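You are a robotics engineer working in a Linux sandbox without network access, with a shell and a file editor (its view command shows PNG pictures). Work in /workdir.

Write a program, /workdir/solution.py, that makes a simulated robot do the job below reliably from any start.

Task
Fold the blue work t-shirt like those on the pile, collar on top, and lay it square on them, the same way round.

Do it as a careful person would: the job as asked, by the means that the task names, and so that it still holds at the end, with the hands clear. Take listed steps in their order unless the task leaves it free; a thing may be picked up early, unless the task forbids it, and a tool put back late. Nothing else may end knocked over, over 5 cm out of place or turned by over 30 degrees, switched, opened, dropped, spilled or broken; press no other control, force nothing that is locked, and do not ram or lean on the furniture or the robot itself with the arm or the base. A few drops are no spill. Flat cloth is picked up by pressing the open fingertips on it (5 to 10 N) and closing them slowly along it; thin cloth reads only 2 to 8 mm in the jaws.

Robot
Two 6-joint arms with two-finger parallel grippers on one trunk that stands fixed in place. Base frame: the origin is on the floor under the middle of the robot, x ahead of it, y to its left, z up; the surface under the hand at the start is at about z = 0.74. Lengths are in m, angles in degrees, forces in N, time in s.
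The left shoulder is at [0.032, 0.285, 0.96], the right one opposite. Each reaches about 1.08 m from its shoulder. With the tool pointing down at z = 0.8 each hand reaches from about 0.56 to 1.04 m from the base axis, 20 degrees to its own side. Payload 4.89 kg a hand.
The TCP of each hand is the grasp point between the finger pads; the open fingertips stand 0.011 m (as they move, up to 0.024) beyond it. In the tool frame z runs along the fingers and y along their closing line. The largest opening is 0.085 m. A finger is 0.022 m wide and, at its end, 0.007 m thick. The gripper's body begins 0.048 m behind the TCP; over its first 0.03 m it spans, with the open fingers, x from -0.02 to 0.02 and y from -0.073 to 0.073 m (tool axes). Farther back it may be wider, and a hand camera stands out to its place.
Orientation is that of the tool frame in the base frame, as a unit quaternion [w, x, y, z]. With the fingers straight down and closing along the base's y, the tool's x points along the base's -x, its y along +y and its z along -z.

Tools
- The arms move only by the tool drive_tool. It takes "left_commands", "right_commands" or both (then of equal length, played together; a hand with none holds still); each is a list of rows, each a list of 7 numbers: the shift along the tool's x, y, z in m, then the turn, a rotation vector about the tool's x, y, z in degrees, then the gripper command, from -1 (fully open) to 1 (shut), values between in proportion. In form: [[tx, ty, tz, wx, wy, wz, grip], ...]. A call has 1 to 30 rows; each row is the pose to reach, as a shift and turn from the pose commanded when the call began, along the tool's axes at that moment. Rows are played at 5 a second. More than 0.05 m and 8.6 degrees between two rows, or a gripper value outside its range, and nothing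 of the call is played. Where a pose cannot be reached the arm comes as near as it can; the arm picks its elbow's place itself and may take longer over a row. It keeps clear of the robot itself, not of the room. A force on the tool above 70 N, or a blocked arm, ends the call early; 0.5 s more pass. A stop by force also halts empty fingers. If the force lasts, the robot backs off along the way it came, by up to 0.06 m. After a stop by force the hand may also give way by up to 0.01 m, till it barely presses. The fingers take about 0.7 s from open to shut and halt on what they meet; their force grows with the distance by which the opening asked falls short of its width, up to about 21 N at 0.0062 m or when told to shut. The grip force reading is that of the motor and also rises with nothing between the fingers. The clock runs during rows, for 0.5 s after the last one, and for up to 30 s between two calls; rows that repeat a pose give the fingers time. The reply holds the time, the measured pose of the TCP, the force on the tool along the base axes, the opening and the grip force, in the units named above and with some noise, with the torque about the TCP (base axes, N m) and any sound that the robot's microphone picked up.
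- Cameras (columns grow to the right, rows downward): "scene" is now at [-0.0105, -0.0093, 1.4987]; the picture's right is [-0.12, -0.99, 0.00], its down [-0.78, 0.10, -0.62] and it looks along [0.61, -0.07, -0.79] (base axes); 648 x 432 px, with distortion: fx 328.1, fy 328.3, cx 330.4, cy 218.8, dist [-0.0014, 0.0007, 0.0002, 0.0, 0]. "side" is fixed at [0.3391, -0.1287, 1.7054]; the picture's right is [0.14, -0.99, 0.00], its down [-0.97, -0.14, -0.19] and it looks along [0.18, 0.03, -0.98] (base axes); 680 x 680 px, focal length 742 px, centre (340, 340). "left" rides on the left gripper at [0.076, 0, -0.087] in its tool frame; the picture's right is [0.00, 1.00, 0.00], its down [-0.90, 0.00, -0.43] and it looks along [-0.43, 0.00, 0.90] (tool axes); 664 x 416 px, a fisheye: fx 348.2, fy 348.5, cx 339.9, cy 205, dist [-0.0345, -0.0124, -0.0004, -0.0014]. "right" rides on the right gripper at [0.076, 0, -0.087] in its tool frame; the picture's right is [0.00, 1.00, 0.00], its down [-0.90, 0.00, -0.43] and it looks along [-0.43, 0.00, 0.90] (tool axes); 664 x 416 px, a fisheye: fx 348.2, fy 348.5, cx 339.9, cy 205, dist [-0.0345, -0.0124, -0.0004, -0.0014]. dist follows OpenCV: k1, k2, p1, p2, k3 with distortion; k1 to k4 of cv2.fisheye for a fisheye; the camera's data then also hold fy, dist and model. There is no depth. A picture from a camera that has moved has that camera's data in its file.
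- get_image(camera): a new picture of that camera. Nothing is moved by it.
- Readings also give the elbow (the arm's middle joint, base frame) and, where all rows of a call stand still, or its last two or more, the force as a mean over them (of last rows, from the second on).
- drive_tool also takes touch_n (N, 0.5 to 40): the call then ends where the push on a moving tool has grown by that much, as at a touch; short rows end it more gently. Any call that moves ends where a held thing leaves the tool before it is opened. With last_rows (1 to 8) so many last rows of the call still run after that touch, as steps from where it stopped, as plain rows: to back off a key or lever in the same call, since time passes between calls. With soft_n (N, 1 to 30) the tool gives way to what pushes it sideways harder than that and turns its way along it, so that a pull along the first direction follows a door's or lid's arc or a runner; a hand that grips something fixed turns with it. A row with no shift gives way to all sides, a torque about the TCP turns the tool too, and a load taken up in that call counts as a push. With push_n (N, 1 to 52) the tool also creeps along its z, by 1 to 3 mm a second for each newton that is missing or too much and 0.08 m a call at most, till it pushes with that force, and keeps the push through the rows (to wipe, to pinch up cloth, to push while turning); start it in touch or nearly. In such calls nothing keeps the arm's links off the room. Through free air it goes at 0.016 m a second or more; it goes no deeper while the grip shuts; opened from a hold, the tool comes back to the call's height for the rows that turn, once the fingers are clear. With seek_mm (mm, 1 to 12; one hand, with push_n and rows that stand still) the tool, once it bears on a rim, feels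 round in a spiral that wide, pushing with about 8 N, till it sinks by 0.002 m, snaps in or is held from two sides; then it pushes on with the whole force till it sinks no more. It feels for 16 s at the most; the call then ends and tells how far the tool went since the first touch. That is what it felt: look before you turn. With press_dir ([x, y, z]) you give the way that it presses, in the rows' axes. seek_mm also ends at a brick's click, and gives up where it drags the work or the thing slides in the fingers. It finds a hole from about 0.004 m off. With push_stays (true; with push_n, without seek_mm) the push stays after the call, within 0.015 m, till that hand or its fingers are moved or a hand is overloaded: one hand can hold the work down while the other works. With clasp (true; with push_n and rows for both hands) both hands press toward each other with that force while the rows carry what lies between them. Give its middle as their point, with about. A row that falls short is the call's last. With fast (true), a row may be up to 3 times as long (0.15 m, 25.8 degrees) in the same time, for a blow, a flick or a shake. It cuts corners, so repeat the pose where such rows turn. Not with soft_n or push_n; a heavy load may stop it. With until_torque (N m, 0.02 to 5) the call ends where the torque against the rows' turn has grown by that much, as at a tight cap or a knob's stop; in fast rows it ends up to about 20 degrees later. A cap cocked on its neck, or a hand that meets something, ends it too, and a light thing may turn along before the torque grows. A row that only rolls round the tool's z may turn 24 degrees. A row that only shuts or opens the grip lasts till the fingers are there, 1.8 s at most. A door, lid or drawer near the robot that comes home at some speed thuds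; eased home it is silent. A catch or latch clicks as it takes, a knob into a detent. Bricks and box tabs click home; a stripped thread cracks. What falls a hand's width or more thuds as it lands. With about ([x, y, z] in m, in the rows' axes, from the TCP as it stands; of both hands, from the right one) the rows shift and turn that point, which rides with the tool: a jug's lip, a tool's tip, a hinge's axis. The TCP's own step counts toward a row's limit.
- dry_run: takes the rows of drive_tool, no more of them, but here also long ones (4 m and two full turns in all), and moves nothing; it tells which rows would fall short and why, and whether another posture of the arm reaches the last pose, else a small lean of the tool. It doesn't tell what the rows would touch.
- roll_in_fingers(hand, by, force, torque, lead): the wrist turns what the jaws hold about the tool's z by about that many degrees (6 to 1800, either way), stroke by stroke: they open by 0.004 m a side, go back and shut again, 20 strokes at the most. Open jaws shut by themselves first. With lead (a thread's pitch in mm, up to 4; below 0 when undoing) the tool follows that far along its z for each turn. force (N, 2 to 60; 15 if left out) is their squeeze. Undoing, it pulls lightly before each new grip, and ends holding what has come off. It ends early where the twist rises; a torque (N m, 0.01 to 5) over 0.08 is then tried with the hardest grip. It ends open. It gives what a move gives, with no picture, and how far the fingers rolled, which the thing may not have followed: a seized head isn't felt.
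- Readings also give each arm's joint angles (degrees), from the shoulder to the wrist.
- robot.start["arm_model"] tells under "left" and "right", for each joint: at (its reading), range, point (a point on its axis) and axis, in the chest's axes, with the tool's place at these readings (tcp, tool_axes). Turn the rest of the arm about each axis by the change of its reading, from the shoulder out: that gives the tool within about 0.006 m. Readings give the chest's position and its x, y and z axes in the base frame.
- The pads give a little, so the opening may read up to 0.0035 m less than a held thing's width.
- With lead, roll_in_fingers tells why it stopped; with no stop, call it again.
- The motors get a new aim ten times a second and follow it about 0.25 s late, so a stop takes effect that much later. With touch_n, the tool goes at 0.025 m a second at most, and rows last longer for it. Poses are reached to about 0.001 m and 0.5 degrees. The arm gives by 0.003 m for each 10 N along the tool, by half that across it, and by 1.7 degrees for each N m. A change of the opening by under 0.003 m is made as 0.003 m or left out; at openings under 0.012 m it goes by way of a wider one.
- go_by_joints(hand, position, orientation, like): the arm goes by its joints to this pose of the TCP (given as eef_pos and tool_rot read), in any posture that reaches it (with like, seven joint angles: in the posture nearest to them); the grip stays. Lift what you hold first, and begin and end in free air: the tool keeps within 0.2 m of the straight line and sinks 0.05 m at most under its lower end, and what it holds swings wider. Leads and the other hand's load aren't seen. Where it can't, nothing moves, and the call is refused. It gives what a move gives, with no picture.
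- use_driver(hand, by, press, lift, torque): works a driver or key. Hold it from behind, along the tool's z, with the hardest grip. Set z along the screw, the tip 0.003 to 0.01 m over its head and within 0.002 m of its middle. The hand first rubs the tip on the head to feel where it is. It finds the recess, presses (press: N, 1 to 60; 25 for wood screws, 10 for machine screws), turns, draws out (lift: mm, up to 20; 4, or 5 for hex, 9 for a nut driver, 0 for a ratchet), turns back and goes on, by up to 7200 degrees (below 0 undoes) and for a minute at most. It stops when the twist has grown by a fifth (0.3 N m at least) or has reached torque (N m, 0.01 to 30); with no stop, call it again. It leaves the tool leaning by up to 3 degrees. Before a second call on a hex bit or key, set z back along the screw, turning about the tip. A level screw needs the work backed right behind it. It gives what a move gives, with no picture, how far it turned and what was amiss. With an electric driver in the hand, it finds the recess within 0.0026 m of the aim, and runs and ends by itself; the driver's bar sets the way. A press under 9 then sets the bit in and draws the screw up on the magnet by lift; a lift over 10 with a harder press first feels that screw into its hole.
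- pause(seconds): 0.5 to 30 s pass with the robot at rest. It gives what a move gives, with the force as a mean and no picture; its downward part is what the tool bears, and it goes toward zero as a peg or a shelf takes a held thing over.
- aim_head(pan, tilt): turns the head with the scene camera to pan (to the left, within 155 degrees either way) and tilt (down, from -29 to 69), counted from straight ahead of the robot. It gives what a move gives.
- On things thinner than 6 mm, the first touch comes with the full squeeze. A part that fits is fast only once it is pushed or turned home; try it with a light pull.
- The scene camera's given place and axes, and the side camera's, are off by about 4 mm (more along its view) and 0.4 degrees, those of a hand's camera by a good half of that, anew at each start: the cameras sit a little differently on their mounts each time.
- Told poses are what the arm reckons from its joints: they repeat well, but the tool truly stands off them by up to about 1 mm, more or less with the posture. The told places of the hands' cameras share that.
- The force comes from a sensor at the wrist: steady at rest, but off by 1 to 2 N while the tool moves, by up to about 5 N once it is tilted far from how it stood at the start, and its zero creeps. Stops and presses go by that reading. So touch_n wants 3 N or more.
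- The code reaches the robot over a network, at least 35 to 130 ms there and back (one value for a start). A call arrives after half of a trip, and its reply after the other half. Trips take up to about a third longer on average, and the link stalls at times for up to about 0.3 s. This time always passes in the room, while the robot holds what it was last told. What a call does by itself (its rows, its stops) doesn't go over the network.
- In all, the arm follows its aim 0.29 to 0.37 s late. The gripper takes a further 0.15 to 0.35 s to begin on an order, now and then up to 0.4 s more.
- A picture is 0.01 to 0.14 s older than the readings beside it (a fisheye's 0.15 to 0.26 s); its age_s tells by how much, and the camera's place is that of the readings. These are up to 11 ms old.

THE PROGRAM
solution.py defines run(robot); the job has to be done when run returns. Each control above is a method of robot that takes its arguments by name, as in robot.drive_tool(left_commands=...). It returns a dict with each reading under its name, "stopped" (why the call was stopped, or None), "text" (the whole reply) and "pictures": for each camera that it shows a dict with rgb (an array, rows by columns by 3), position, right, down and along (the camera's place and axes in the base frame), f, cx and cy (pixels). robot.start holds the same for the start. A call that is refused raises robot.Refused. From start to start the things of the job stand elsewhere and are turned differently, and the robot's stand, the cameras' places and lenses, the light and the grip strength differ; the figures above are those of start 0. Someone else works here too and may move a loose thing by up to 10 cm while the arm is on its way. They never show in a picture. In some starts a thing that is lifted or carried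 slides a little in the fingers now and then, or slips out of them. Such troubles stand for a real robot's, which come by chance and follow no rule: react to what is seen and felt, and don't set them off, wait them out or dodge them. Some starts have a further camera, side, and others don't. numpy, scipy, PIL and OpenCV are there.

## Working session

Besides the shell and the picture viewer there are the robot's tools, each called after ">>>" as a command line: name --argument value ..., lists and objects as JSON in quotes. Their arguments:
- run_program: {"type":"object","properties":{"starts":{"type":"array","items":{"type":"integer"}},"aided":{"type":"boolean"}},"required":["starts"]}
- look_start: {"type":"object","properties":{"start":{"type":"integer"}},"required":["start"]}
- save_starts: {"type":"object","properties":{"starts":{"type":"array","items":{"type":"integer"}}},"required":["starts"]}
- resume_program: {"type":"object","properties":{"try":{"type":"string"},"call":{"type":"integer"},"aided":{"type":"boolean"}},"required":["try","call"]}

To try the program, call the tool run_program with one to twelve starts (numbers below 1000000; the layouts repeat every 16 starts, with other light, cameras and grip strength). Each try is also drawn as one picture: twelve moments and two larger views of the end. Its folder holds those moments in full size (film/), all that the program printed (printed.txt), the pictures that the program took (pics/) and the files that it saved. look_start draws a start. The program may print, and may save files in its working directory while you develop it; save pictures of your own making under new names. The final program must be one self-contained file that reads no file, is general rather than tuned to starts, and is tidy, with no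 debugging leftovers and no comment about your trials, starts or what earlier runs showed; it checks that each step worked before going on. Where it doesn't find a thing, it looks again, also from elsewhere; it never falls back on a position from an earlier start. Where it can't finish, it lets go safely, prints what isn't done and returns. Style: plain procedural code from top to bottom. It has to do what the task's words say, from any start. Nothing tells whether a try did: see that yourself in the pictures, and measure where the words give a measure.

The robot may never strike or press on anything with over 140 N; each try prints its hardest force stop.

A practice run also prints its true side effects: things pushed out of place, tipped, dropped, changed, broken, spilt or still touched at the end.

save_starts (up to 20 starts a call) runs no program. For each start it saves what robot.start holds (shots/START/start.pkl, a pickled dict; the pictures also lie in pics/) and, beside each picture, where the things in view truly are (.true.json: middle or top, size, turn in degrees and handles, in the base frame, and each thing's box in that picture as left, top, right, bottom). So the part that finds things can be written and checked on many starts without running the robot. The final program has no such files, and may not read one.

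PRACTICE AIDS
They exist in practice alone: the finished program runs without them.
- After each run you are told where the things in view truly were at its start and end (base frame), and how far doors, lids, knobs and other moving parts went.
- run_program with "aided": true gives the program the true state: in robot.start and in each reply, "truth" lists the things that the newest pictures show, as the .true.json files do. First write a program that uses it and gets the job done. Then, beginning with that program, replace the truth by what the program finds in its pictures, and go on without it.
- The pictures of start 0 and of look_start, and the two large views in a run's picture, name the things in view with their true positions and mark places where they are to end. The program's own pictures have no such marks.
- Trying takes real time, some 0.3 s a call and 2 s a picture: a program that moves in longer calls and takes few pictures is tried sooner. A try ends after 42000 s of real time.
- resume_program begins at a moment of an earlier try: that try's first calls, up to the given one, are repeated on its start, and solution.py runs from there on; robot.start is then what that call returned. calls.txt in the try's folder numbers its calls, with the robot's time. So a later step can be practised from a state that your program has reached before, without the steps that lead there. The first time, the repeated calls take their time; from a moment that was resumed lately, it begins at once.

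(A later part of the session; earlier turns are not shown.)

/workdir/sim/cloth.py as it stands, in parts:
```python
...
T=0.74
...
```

View /workdir/v/m0.png

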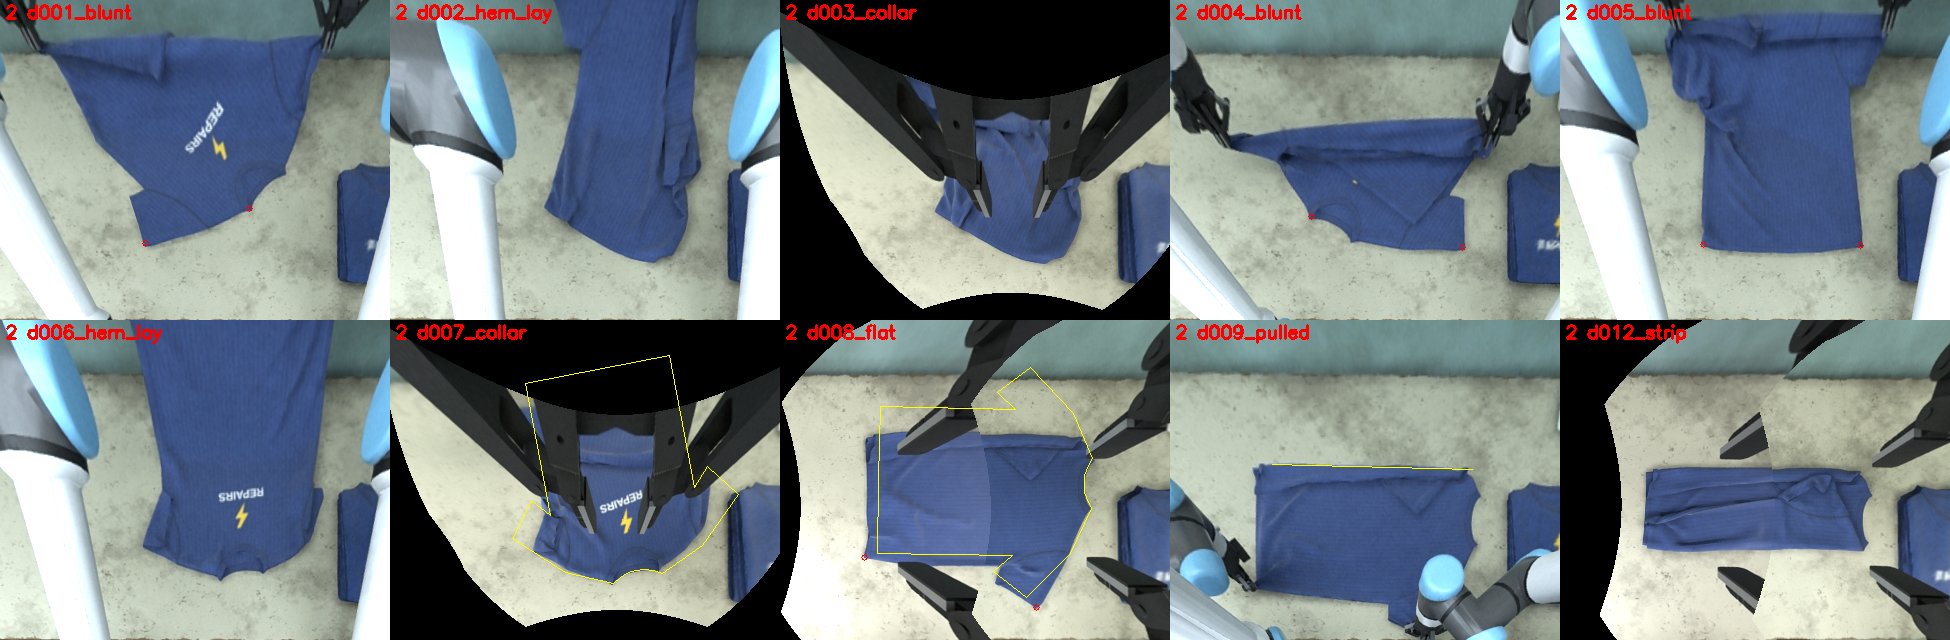

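View /workdir/runs/014_start2/film.png

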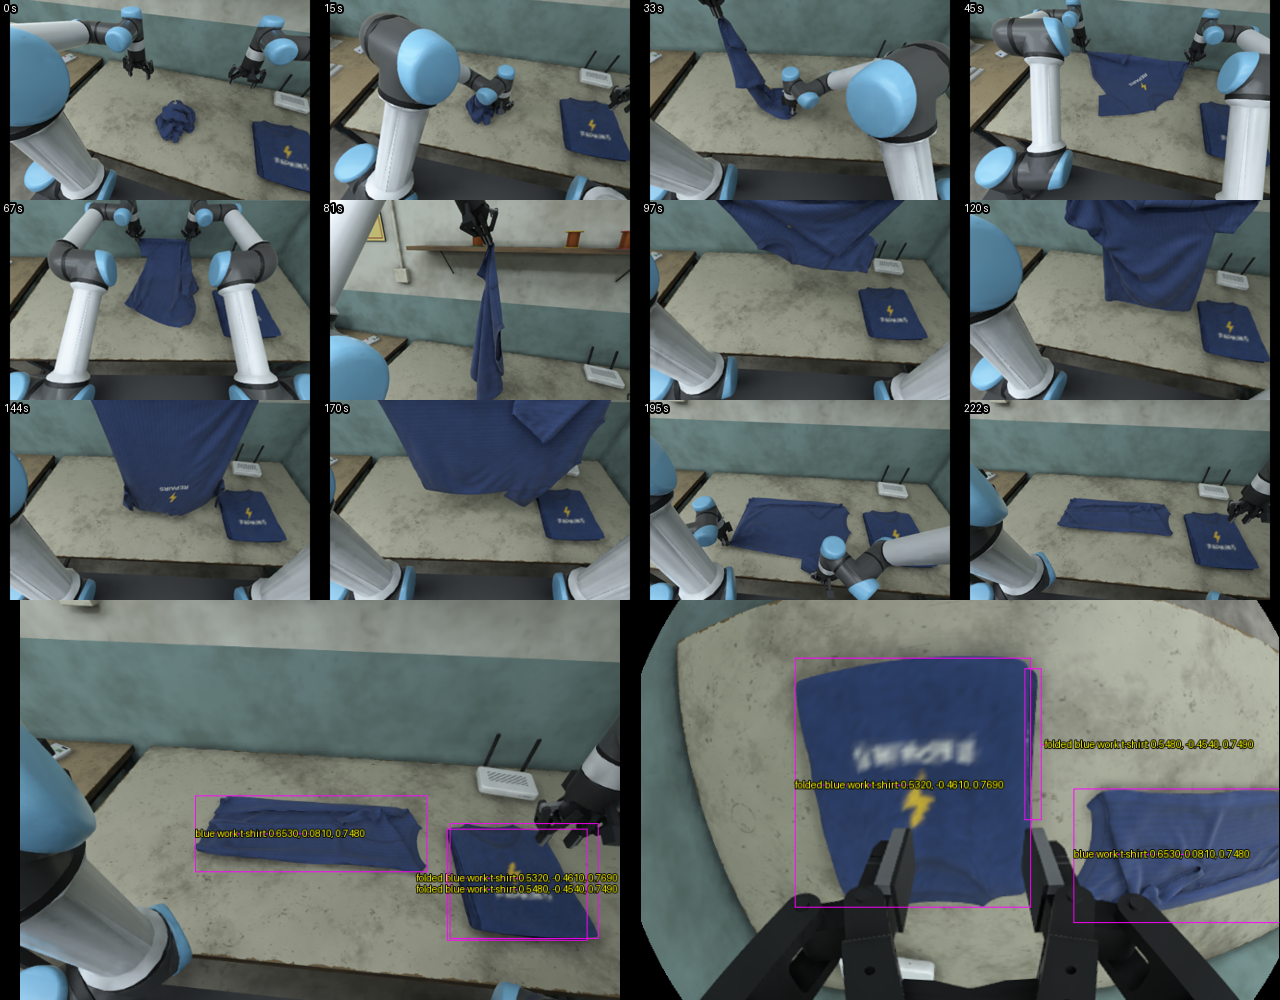

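```bash
cd /workdir && cat > laid3.py <<'EOF'
import sys,glob,cv2,numpy as np,os
run=sys.argv[1]; ks=sys.argv[2:]; N=int(os.environ.get('N',9)); W=int(os.environ.get('W',215))
ims=[]
for k in ks:
    row=[]
    for f in sorted(glob.glob(f'runs/{run}_start{k}/d*.png')):
        if 'head_' in f or 'side_' in f or 'left_' in f or 'right_' in f or 'onpile' in f: continue
        if any(s in f for s in os.environ.get('SKIP','zzz').split(',')): continue
        if os.environ.get('ONLY') and not any(s in f for s in os.environ['ONLY'].split(',')): continue
        im=cv2.imread(f)[30:350,130:520]
        im=cv2.resize(np.clip(im.astype(float)*1.35,0,255).astype('u1'),(W,W*320//390),interpolation=cv2.INTER_AREA)
        cv2.putText(im,k+' '+os.path.basename(f)[2:-4],(3,13),0,0.45,(0,0,255),1,cv2.LINE_AA); row.append(im)
    while row and len(row)%N and not os.environ.get('PACK'): row.append(row[0]*0)
    ims+=row
while len(ims)%N: ims.append(ims[0]*0)
cv2.imwrite('v/m0.png',np.vstack([np.hstack(ims[i:i+N]) for i in range(0,len(ims),N)]))
EOF
SKIP=collar python3 laid3.py 014 0 1 3 5 6 7 8 9 11 13 14; python3 -c "
import cv2
print(cv2.imread('v/m0.png').shape)"
```

```text
(1936, 1935, 3)
```

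View /workdir/v/m0.png

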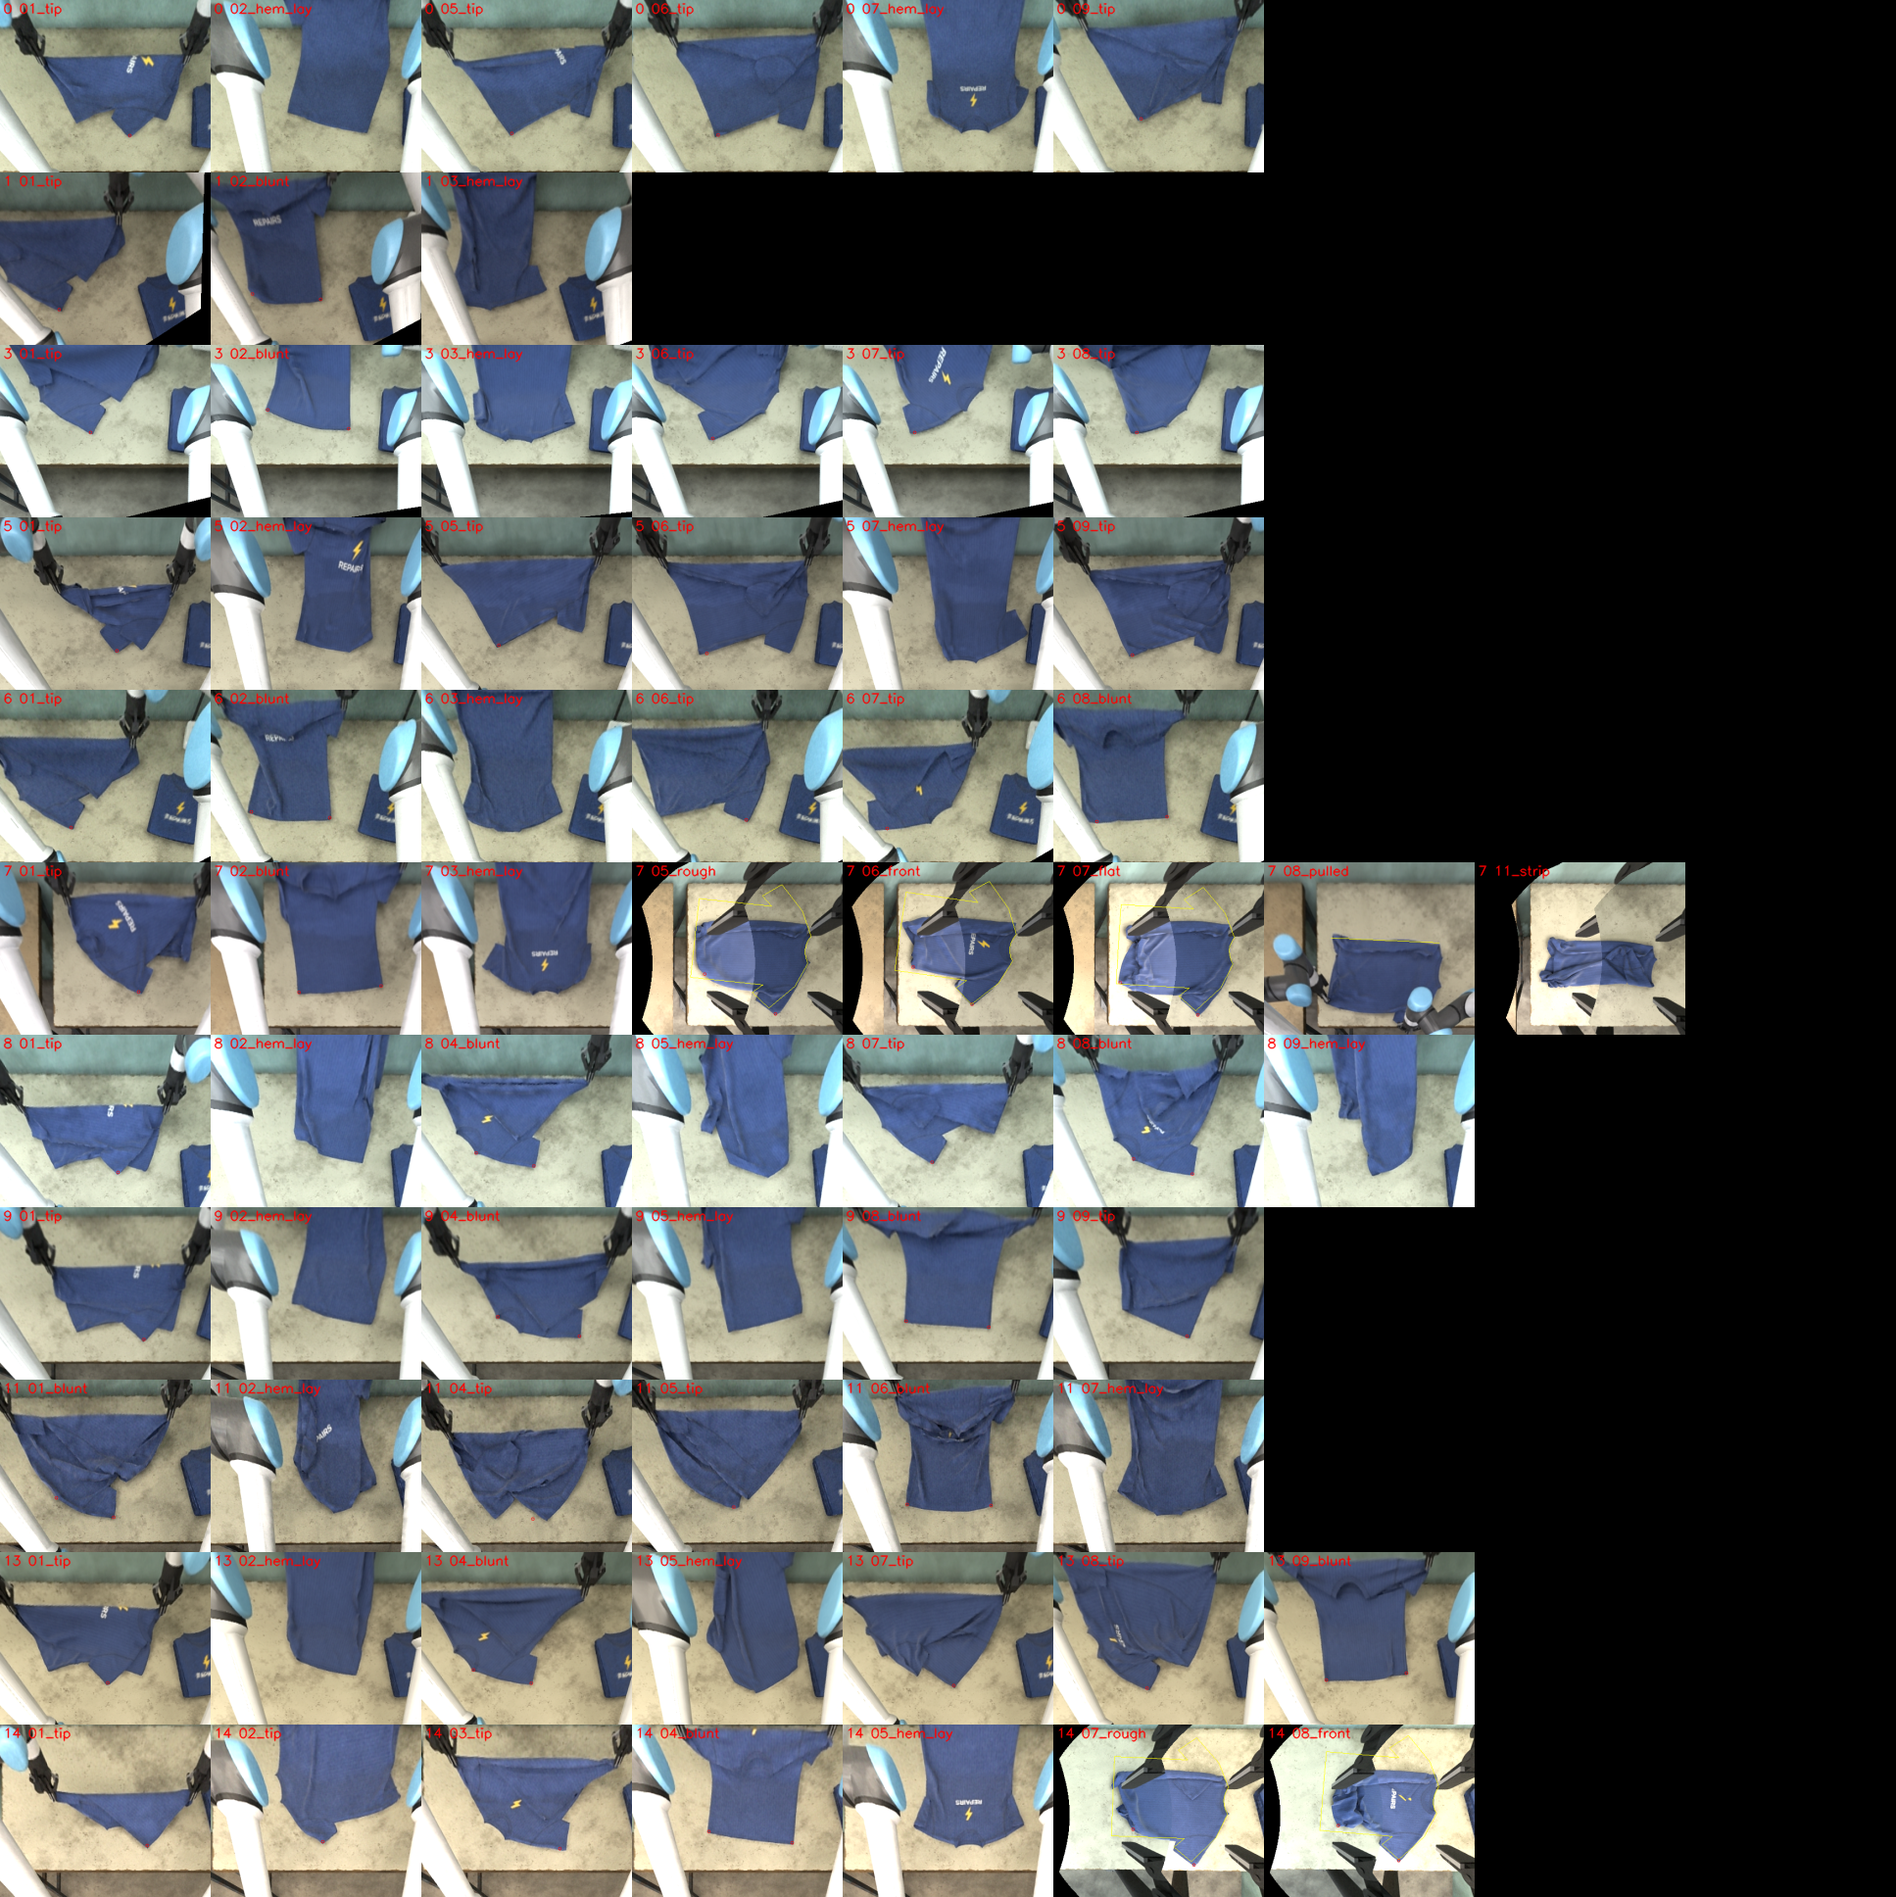

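```bash
cd /workdir && cat > t15.py <<'EOF'
import glob,re,numpy as np
rows=[]
for f in sorted(glob.glob('runs/01[34]_*/log.txt')):
    L=[l for l in open(f) if l.startswith('t=')]
    def parse(l):
        out={}
        for m in re.finditer(r'\| (\w) \[([^\]]*)\] F\[([^\]]*)\] w=([\d.e-]+)',l):
            out[m[1]]=(np.array(m[2].split(),float),np.array(m[3].split(','),float),float(m[4]))
        return out
    P=[parse(l) for l in L]
    for i in range(len(P)-2):
        for h in 'lr':
            a,b,c=P[i][h],P[i+1][h],P[i+2][h]
            if a[2]>0.03 and b[2]<0.03 and a[0][2]<0.775: rows.append((f[5:-8],L[i].split()[0],h,a[1][2],b[1][2],b[2],c[2]))
w=np.array([r[5:] for r in rows])*1000
print(len(rows),np.histogram(w[:,0],np.arange(0,16))[0],np.histogram(w[:,1],np.arange(0,16))[0])
for h in 'lr':
    F=np.array([r[3:5] for r in rows if r[2]==h]); print(h,np.percentile(F,[5,25,50,75,95],axis=0).T.round(1))
for r in rows:
    if r[5]>0.0052 or r[3]>22: print(r)
EOF
python3 t15.py; cat sim/e6.py; cat sim/rig.py | sed -n 1,43p
```

```text
238 [ 2  1 13 57 85 29 24  8  5  2  3  1  1  0  0] [ 1  3 24 91 75 15  4  2  0  0  0  0  0  0  0]
l [[ 5.3  7.3  8.6 10.5 17.7]
 [ 6.9 10.2 13.2 16.1 29.8]]
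r [[ 4.1  6.   7.4  9.  14.5]
 [ 5.5  9.  11.  13.9 24.5]]
('013_start0', 't=17.2', 'l', np.float64(18.8), np.float64(33.1), 0.0156, 0.0039)
('013_start0', 't=35.0', 'r', np.float64(5.7), np.float64(9.3), 0.0057, 0.0051)
('013_start0', 't=133.8', 'r', np.float64(9.8), np.float64(18.9), 0.0069, 0.0045)
('013_start0', 't=191.8', 'r', np.float64(7.3), np.float64(14.3), 0.0057, 0.0033)
('013_start1', 't=16.0', 'r', np.float64(14.5), np.float64(22.9), 0.02, 0.0048)
('013_start1', 't=53.4', 'r', np.float64(8.2), np.float64(11.1), 0.0053, 0.0053)
('013_start1', 't=76.5', 'r', np.float64(7.6), np.float64(12.4), 0.0064, 0.0053)
('013_start1', 't=110.0', 'r', np.float64(7.1), np.float64(12.1), 0.0064, 0.0059)
('013_start11', 't=14.4', 'r', np.float64(16.5), np.float64(30.2), 0.0081, 0.0051)
('013_start11', 't=51.6', 'r', np.float64(7.0), np.float64(12.0), 0.0059, 0.0043)
('013_start11', 't=72.4', 'r', np.float64(8.8), np.float64(15.3), 0.0067, 0.0027)
('013_start11', 't=127.3', 'l', np.float64(10.5), np.float64(16.0), 0.0073, 0.0043)
('013_start11', 't=146.5', 'r', np.float64(10.2), np.float64(12.4), 0.0059, 0.0)
('013_start13', 't=33.4', 'r', np.float64(7.9), np.float64(10.4), 0.0056, 0.0048)
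('013_start13', 't=105.0', 'r', np.float64(10.5), np.float64(18.3), 0.006, 0.0044)
('013_start14', 't=54.9', 'r', np.float64(7.6), np.float64(8.4), 0.0053, 0.004)
('013_start14', 't=74.0', 'r', np.float64(14.2), np.float64(24.8), 0.0076, 0.0053)
('013_start14', 't=103.0', 'r', np.float64(10.8), np.float64(15.4), 0.006, 0.0036)
('013_start14', 't=119.2', 'l', np.float64(11.5), np.float64(17.5), 0.006, 0.0036)
('013_start14', 't=163.3', 'r', np.float64(15.5), np.float64(29.3), 0.0084, 0.0036)
('013_start2', 't=14.0', 'l', np.float64(16.0), np.float64(28.2), 0.0068, 0.0036)
('013_start2', 't=30.4', 'r', np.float64(2.3), np.float64(3.1), 0.0077, 0.0036)
('013_start2', 't=196.8', 'r', np.float64(4.4), np.float64(5.7), 0.0056, 0.0456)
('013_start3', 't=19.1', 'r', np.float64(12.8), np.float64(19.0), 0.0059, 0.0047)
('013_start3', 't=38.0', 'l', np.float64(7.6), np.float64(11.4), 0.0053, 0.0047)
('013_start3', 't=82.3', 'r', np.float64(9.1), np.float64(16.5), 0.0059, 0.0053)
('013_start5', 't=15.8', 'l', np.float64(9.8), np.float64(22.9), 0.0087, 0.0039)
('013_start5', 't=31.2', 'r', np.float64(7.8), np.float64(12.4), 0.006, 0.0055)
('013_start5', 't=166.0', 'l', np.float64(9.6), np.float64(13.1), 0.0196, 0.0021)
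('013_start6', 't=23.4', 'r', np.float64(14.9), np.float64(21.1), 0.0181, 0.0041)
('013_start6', 't=61.2', 'r', np.float64(9.3), np.float64(13.9), 0.0078, 0.0067)
('013_start6', 't=115.8', 'r', np.float64(13.4), np.float64(19.3), 0.0059, 0.0033)
('013_start6', 't=132.3', 'l', np.float64(10.8), np.float64(15.1), 0.0059, 0.0048)
('013_start6', 't=174.0', 'r', np.float64(8.6), np.float64(13.3), 0.007, 0.0059)
('013_start7', 't=29.8', 'r', np.float64(12.4), np.float64(26.5), 0.0164, 0.004)
('013_start7', 't=68.1', 'r', np.float64(10.8), np.float64(16.4), 0.006, 0.0044)
('013_start7', 't=89.7', 'r', np.float64(12.3), np.float64(22.6), 0.0112, 0.0072)
('013_start8', 't=15.3', 'l', np.float64(17.4), np.float64(31.2), 0.0097, 0.0055)
('013_start8', 't=71.1', 'l', np.float64(9.9), np.float64(18.8), 0.0055, 0.0037)
('013_start8', 't=136.1', 'r', np.float64(11.0), np.float64(12.8), 0.0053, 0.0044)
('013_start9', 't=106.3', 'l', np.float64(10.7), np.float64(19.5), 0.0085, 0.0061)
('013_start9', 't=188.4', 'r', np.float64(7.6), np.float64(11.3), 0.0065, 0.0452)
('014_start0', 't=17.0', 'l', np.float64(18.8), np.float64(21.9), 0.0216, 0.0039)
('014_start0', 't=57.1', 'l', np.float64(7.3), np.float64(12.6), 0.006, 0.0036)
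('014_start0', 't=139.5', 'r', np.float64(10.3), np.float64(17.8), 0.0072, 0.0036)
('014_start1', 't=14.1', 'r', np.float64(14.7), np.float64(22.6), 0.0167, 0.0048)
('014_start1', 't=31.7', 'l', np.float64(10.6), np.float64(16.4), 0.0055, 0.0035)
('014_start1', 't=75.8', 'l', np.float64(12.9), np.float64(28.1), 0.0053, 0.0044)
('014_start11', 't=30.2', 'l', np.float64(9.6), np.float64(12.4), 0.0065, 0.0035)
('014_start11', 't=139.2', 'l', np.float64(13.5), np.float64(22.0), 0.0067, 0.0049)
('014_start11', 't=158.8', 'r', np.float64(7.4), np.float64(11.4), 0.0065, 0.0035)
('014_start13', 't=15.6', 'l', np.float64(17.4), np.float64(29.8), 0.006, 0.004)
('014_start13', 't=34.2', 'r', np.float64(5.1), np.float64(7.6), 0.0056, 0.0044)
('014_start13', 't=156.1', 'r', np.float64(10.6), np.float64(17.5), 0.012, 0.002)
('014_start14', 't=76.3', 'l', np.float64(10.5), np.float64(15.5), 0.0065, 0.006)
('014_start14', 't=168.6', 'l', np.float64(10.9), np.float64(18.4), 0.0065, 0.0056)
('014_start2', 't=14.7', 'l', np.float64(17.3), np.float64(30.5), 0.0065, 0.0032)
('014_start2', 't=91.4', 'r', np.float64(9.9), np.float64(19.3), 0.0095, 0.0077)
('014_start3', 't=18.5', 'r', np.float64(10.9), np.float64(18.9), 0.0053, 0.0047)
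('014_start3', 't=36.0', 'l', np.float64(8.9), np.float64(14.4), 0.0059, 0.0047)
('014_start5', 't=15.0', 'l', np.float64(20.3), np.float64(35.8), 0.0103, 0.0048)
('014_start6', 't=23.2', 'r', np.float64(16.3), np.float64(24.6), 0.0059, 0.0041)
('014_start6', 't=80.9', 'l', np.float64(7.3), np.float64(14.6), 0.0107, 0.0044)
('014_start6', 't=152.2', 'l', np.float64(13.2), np.float64(17.5), 0.0085, 0.0041)
('014_start6', 't=195.0', 'l', np.float64(5.1), np.float64(9.3), 0.0067, 0.0041)
('014_start7', 't=28.8', 'r', np.float64(19.7), np.float64(34.6), 0.0068, 0.0044)
('014_start7', 't=165.8', 'l', np.float64(8.2), np.float64(15.0), 0.0076, 0.0024)
('014_start8', 't=16.1', 'l', np.float64(15.4), np.float64(29.2), 0.0076, 0.0053)
('014_start8', 't=33.7', 'r', np.float64(8.3), np.float64(10.7), 0.0055, 0.0048)
('014_start8', 't=93.3', 'r', np.float64(6.7), np.float64(8.7), 0.0053, 0.0044)
('014_start8', 't=153.1', 'r', np.float64(7.1), np.float64(13.6), 0.0108, 0.0055)
('014_start9', 't=14.9', 'l', np.float64(18.8), np.float64(24.6), 0.0065, 0.0041)
('014_start9', 't=32.0', 'r', np.float64(10.8), np.float64(18.1), 0.0061, 0.0048)
('014_start9', 't=90.6', 'r', np.float64(11.5), np.float64(20.3), 0.0061, 0.0048)
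from e5 import *
def hemfold(r,L=0.362,yaw=0):
    r.take(P(0.112,0.626),P(-0.112,0.626),(yaw,yaw),0.036); sp=r.span()+0.004; m=0.626-L
    for d,z in ((0.62,0.025),(L+m/2,m/2*0.9),(L,m*0.93),(L-m/2,m/2*0.9+0.01),(L-m+0.035,0.04),(L-m+0.005,0.016)): r.line(P(0,d),T+z,sp,speed=0.18)
    r.release(); r.wait(0.5)
def eps(r,flip,yaw,drag):
    x0,x1,y0,y1=box(r); L=x1-x0
    # chest fold: fold at x1, collar at x0; hem fold: fold at x0, collar at x1
    xf=x0+0.016 if flip else x1-0.016; s=1 if flip else -1; hang=L-0.016
    r.take([xf,y1-0.018],[xf,y0+0.018],(yaw,yaw)); sp=r.span()+0.008
    r.pile=np.array([0.45,-0.6,180]); r.c.pile(r.pile); far=0.45-0.186
    for x,y,z in ((xf+s*0.01,0,0.03),(xf+s*0.24,0,0.29),(xf+s*0.28,0,0.45),(far-drag,-0.6,0.45)): r.line(np.array([x,y]),T+z,sp)
    r.wait(1); r.snap('hang','front',0.55); r.snap('hang','side',0.55)
    for x,z in ((far-drag,hang+0.01),(far+0.1,hang-0.09-drag/2),(far+hang-0.04,0.06),(far+hang+0.005,0.012)): r.line(np.array([x,-0.6]),0.779+z,sp,speed=0.15)
    r.release()
def E(k):
    seed,mode=k; r=Ex(seed,False); ideal(r); flip=mode%2
    (hemfold if flip else chest)(r); r.snap('fold',size=0.55)
    eps(r,flip,0,(0.0,0.05)[mode//2])
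    r.done(); return r.film,f'{k} {score(r)}'
if __name__=='__main__':
    batch(E,[(s,m) for m in range(4) for s in range(4)],-8)
"""Two bare pinching points, without arms."""
import numpy as np
from cloth import *
H=('left','right')
class Rig:
    def __init__(s,**k): s.c=Cloth(**k); s.grips={}; s.pos={}; s.yaw={}; s.t=0
    def sync(s): s.c.set_pins([(k,w) for h in s.grips for k,w,_ in s.grips[h]])
    def goals(s,pos,yaw,squeeze={}):
        out=[]
        for h in s.grips:
            a=np.radians(yaw[h]); R=np.array([[np.cos(a),-np.sin(a),0],[np.sin(a),np.cos(a),0],[0,0,1]])
            out+=[pos[h]+R@(l[0]+(l[1]-l[0])*squeeze.get(h,1)) for _,_,l in s.grips[h]]
        return np.array(out)
    def pinch(s,targets,width=0.04,floor=T):
        for h,(xy,yaw) in targets.items():
            s.grips[h]=grab(s.c,np.array([*xy[:2],floor]),yaw,width); s.pos[h]=np.array([*xy[:2],floor]); s.yaw[h]=yaw
        s.sync()
        for q in np.linspace(0,1,16)[1:]: s.c.advance(10,s.goals(s.pos,s.yaw,{h:q for h in targets}))
        s.t+=0.6
    def release(s,*hands,wait=0.6):
        for h in hands or H: s.grips.pop(h,None)
        s.sync(); s.wait(wait)
    def wait(s,t):
        f=None
        for _ in range(int(t/0.04)): f=s.c.advance(10,s.goals(s.pos,s.yaw))
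        s.t+=t; return f
    def go(s,speed=0.22,yaw={},until=None,**to):
        p0,y0=dict(s.pos),dict(s.yaw); n=max([1]+[int(np.linalg.norm(np.array(to[h])-p0[h])/speed/0.04) for h in to]+[int(abs(yaw[h]-y0[h])/1.7) for h in yaw])
        for q in np.arange(1,n+1)/n:
            for h in to: s.pos[h]=p0[h]+(np.array(to[h])-p0[h])*q
            for h in yaw: s.yaw[h]=y0[h]+(yaw[h]-y0[h])*q
            f=s.c.advance(10,s.goals(s.pos,s.yaw)); s.t+=0.04
            if until and abs(f[:len(next(iter(s.grips.values()))),1].sum())>until: break
        return f
def grab(c,p,yaw,width):
    """the vertices between the two fingertips: (triangle, weights, (offset when open, offset when shut))"""
    a=np.radians(yaw); x,y=np.array([np.cos(a),np.sin(a)]),np.array([-np.sin(a),np.cos(a)]); out=[]
    if not any(-0.008<(w@c.X[c.tris[k]])[2]-p[2]<0.04 for sy in(-0.4,0,0.4) for sx in(-0.006,0.006) for k,w in c.under(p[:2]+x*sx+y*sy*width)): return out
    d=c.X-p; u,v,z=d[:,:2]@x,d[:,:2]@y,d[:,2]; far=np.maximum(np.abs(u)/0.017,np.abs(v)/(width/2+0.006))+9*((z>0.045)|(z<-0.008))
    for i in np.flatnonzero(far<=max(1,np.sort(far)[1] if np.sort(far)[1]<1.5 else far.min())):
        k,j=np.argwhere(c.tris==i)[0]; zz=max(z[i],0.0012)
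        out.append((k,np.eye(3)[j],(np.array([u[i],v[i],z[i]]),np.array([u[i],np.clip(v[i]*0.2,-0.005,0.005)+np.sign(v[i])*(max(abs(v[i])-width/2,0)+min(zz,0.006)*0.7),zz+max(0,width/2-abs(v[i]))*0.85]))))
    return out
```

```bash
cd /workdir && for k in 0 1 3 5 6 7 11 14; do echo "== $k"; grep -v "^t=" runs/014_start$k/log.txt | grep -v truth | grep -A3 "^collar" | cut -c1-150 | grep -v "^--" | head -24; done; ONLY=collar,hem_lay PACK=1 N=6 W=320 python3 laid3.py 014 0 1 3 5 6 7 11 14
```

```text
== 0
collar [0.496, 0.117, -16.5] error 5.86 guess [0.472, 0.001, 0.0]
   pic 19 right
target right [0.502, 0.144] [0.94, 0.342] 0 -> [0.54, 0.154] [0.94, 0.342]
   >> stopped in row 3 (left hand): the force on the tool changed by as much as was asked; the commanded pose now lies on the row's line, as far along
collar [0.721, -0.293, 100.0] error 5.853 guess [0.725, -0.28, 90.0]
   pic 23 right
target right [0.524, 0.314] [0.707, -0.707] 0.045 ->
   pic 24 scene
collar [0.448, -0.04, 13.0] error 3.903 guess [0.472, 0.0, 0.0]
   pic 39 right
target right [0.445, 0.106] [0.839, 0.545] 0 ->
   pic 40 scene
== 1
collar [0.445, 0.24, 6.0] error 5.175 guess [0.445, 0.222, 0.0]
   pic 23 right
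target right [0.501, 0.422] [0.94, 0.342] 0 -> [0.473, 0.412] [0.94, 0.342]
   >> stopped in row 3 (left hand): the force on the tool changed by as much as was asked; the commanded pose now lies on the row's line, as far along
collar [0.757, 0.078, 78.0] error 4.631 guess [0.725, 0.012, 90.0]
no grasp {'right': (array([0.7     , 0.614125]), array([ 0.70710678, -0.70710678]), 0.045)}
   pic 27 scene
   pic 28 left
== 3
collar [0.67, 0.151, -0.5] error 4.612 guess [0.67, 0.089, 0.0]
   pic 23 right
target right [0.7, 0.232] [0.94, 0.342] 0 -> [0.686, 0.225] [0.94, 0.342]
   >> stopped in row 6 (left hand): the force on the tool changed by as much as was asked; the commanded pose now lies on the row's line, as far along
collar [0.911, -0.138, 78.5] error 5.018 guess [0.905, -0.175, 90.0]
no grasp {'right': (array([0.7612, 0.5128]), array([ 0.70710678, -0.70710678]), 0.045)}
   pic 27 scene
   pic 28 left
== 5
collar [0.468, -0.064, 14.5] error 5.245 guess [0.46, 0.0, 0.0]
   pic 19 right
target right [0.516, 0.2] [0.94, 0.342] 0 -> [0.484, 0.189] [0.94, 0.342]
   >> stopped in row 2 (right hand): the force on the tool changed by as much as was asked; the commanded pose now lies on the row's line, as far alon
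collar [0.716, -0.263, 99.5] error 5.758 guess [0.725, -0.261, 90.0]
   pic 23 right
target right [0.526, 0.323] [0.707, -0.707] 0.045 ->
   pic 24 scene
collar [0.387, 0.036, 4.0] error 4.733 guess [0.403, 0.0, 0.0]
   pic 39 right
target right [0.459, 0.2] [0.94, 0.342] 0 ->
   pic 40 scene
== 6
collar [0.416, 0.241, -3.5] error 5.297 guess [0.421, 0.199, 0.0]
   pic 26 right
target right [0.461, 0.364] [0.94, 0.342] 0 -> [0.453, 0.361] [0.94, 0.342]
   >> stopped in row 3 (left hand): the force on the tool changed by as much as was asked; the commanded pose now lies on the row's line, as far along
collar [0.753, -0.056, 87.5] error 4.42 guess [0.725, -0.053, 90.0]
no grasp {'right': (array([0.5455, 0.6185]), array([ 0.70710678, -0.70710678]), 0.045)}
   pic 30 scene
   pic 31 right
== 7
collar [0.468, -0.005, 10.0] error 2.848 guess [0.475, -0.0, 0.0]
   pic 26 right
target right [0.488, 0.201] [0.866, 0.5] 0 -> [0.512, 0.213] [0.866, 0.5]
   >> stopped in row 3 (right hand): the force on the tool changed by as much as was asked; the commanded pose now lies on the row's line, as far alon
collar [0.721, -0.287, 87.0] error 2.425 guess [0.725, -0.303, 90.0]
side [0.721, -0.287, 83.998] faults [-0.078, 0.034, -0.024] face False
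   pic 30 left
   pic 31 right
collar [0.733, -0.255, 81.0] error 1.889 guess [0.725, -0.303, 90.0]
side [0.733, -0.255, 81.834] faults [-0.106, 0.002, -0.033] face True
   pic 35 left
   pic 36 right
collar [0.715, -0.303, 88.0] error 3.228 guess [0.725, -0.303, 90.0]
side [0.715, -0.303, 86.672] faults [-0.02, 0.018, -0.013] face False
   pic 40 right
   pic 41 left
== 11
collar [0.485, 0.104, -17.5] error 5.684 guess [0.469, 0.0, 0.0]
   pic 20 right
target right [0.499, 0.143] [0.94, 0.342] 0 ->
   pic 21 scene
collar [0.467, -0.074, 18.5] error 4.516 guess [0.454, 0.033, 0.0]
   pic 45 right
target right [0.484, 0.176] [0.94, 0.342] 0 -> [0.481, 0.175] [0.94, 0.342]
TROUBLE the shirt could not be spread out
== 14
collar [0.517, -0.003, 9.0] error 4.313 guess [0.529, -0.002, 0.0]
   pic 29 right
target right [0.569, 0.163] [0.94, 0.342] 0 -> [0.56, 0.16] [0.94, 0.342]
   >> stopped in row 3 (left hand): the force on the tool changed by as much as was asked; the commanded pose now lies on the row's line, as far along
collar [0.783, -0.273, 86.5] error 2.996 guess [0.781, -0.28, 90.0]
side [0.783, -0.273, 87.593] faults [-0.126, 0.016, -0.01] face False
   pic 33 left
   pic 34 right
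collar [0.787, -0.267, 81.5] error 3.193 guess [0.781, -0.28, 90.0]
side [0.787, -0.267, 85.382] faults [-0.106, 0.006, -0.018] face True
   pic 38 left
   pic 39 right
```

View /workdir/v/m0.png

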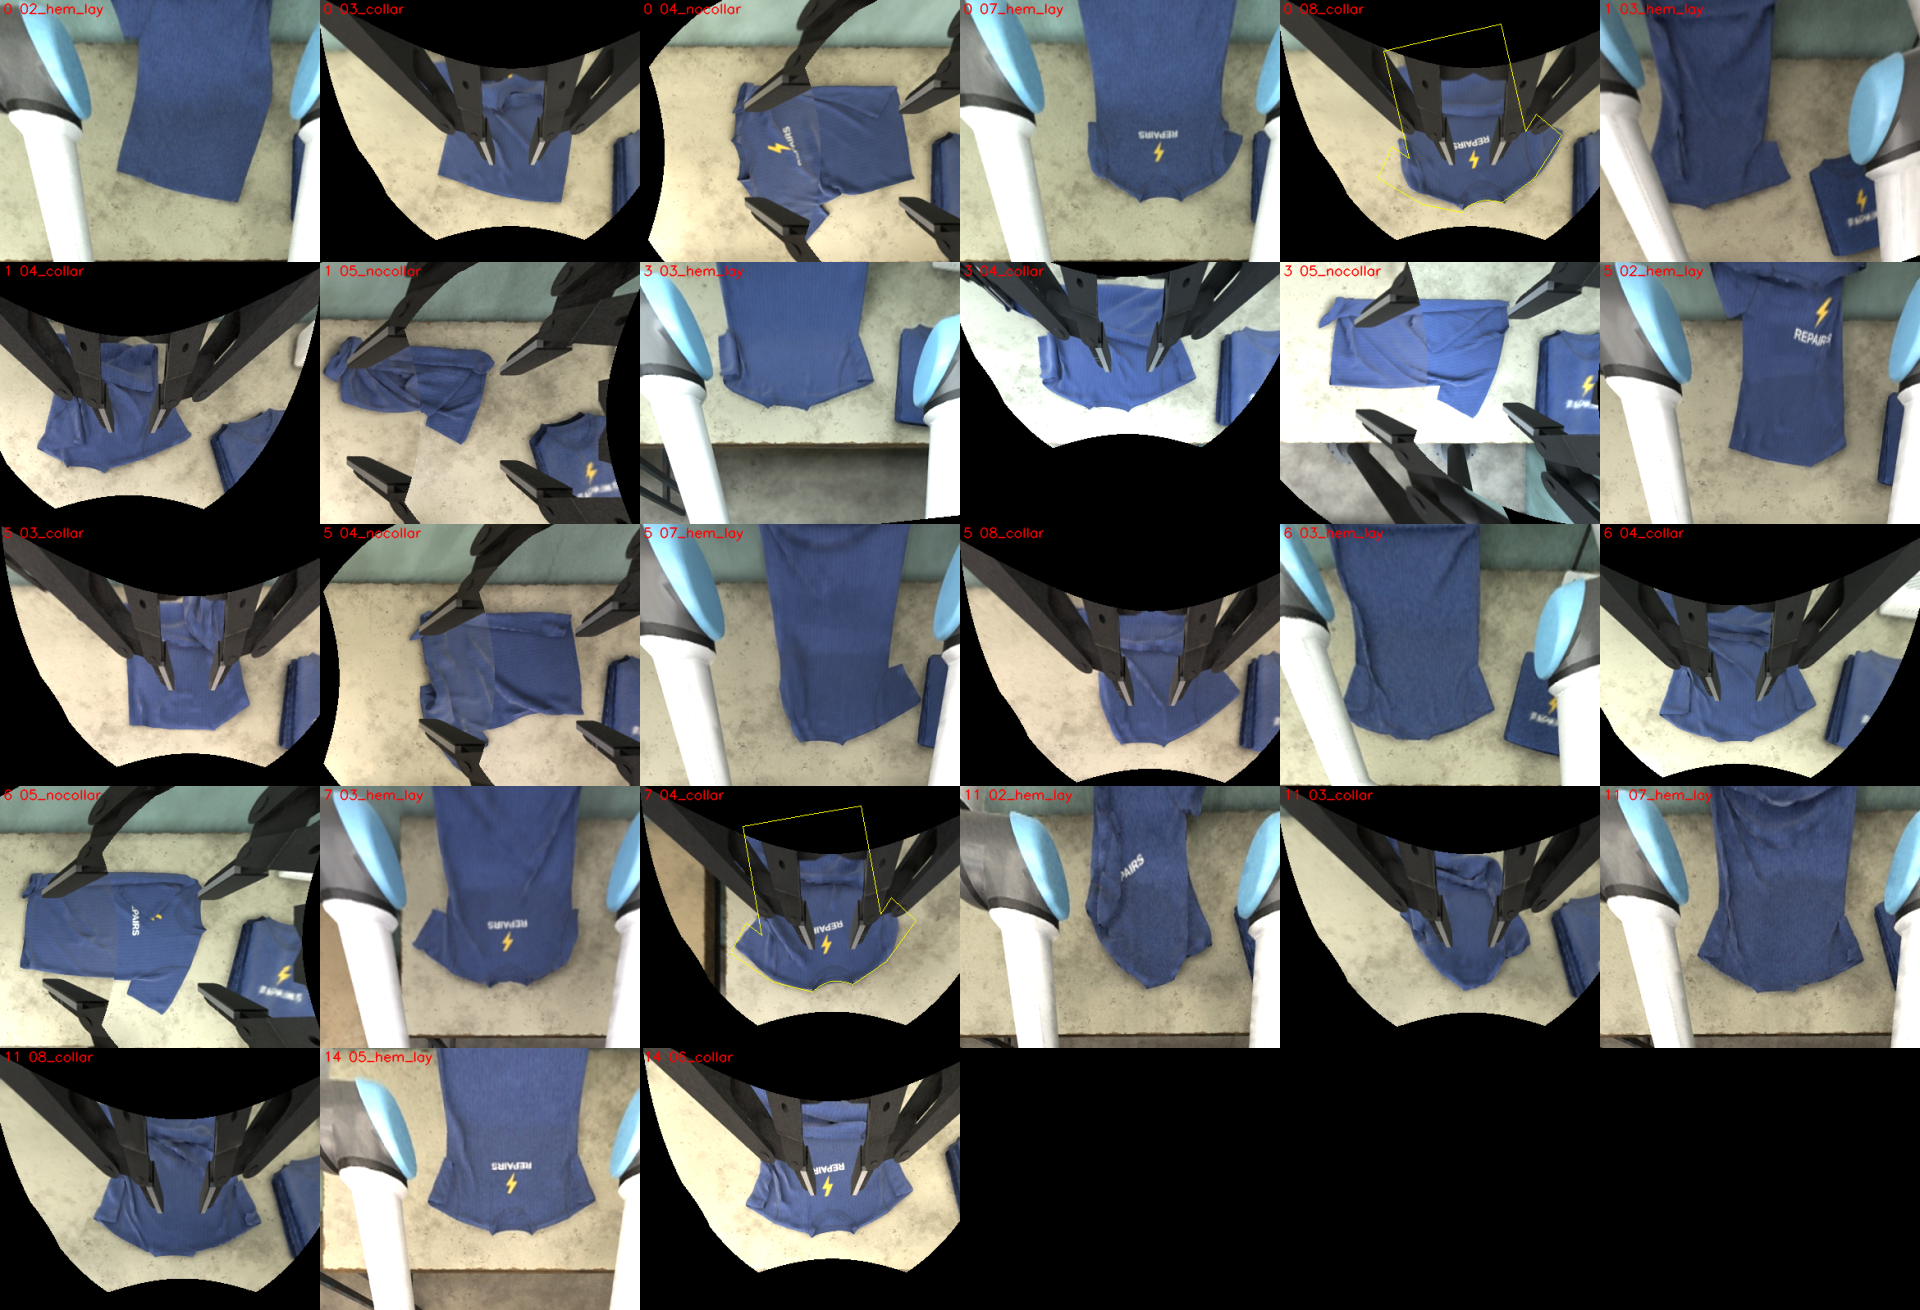

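```bash
cd /workdir && ONLY=nocollar,rough,front,flat PACK=1 N=5 W=390 python3 laid3.py 014 0 1 2 3 5 6 7 14 && cp v/m0.png v/m1.png; SKIP=nocollar ONLY=collar,hem_lay PACK=1 N=6 W=320 python3 laid3.py 014 0 1 3 5 6 7 11 14
```

```text
(no output)
```

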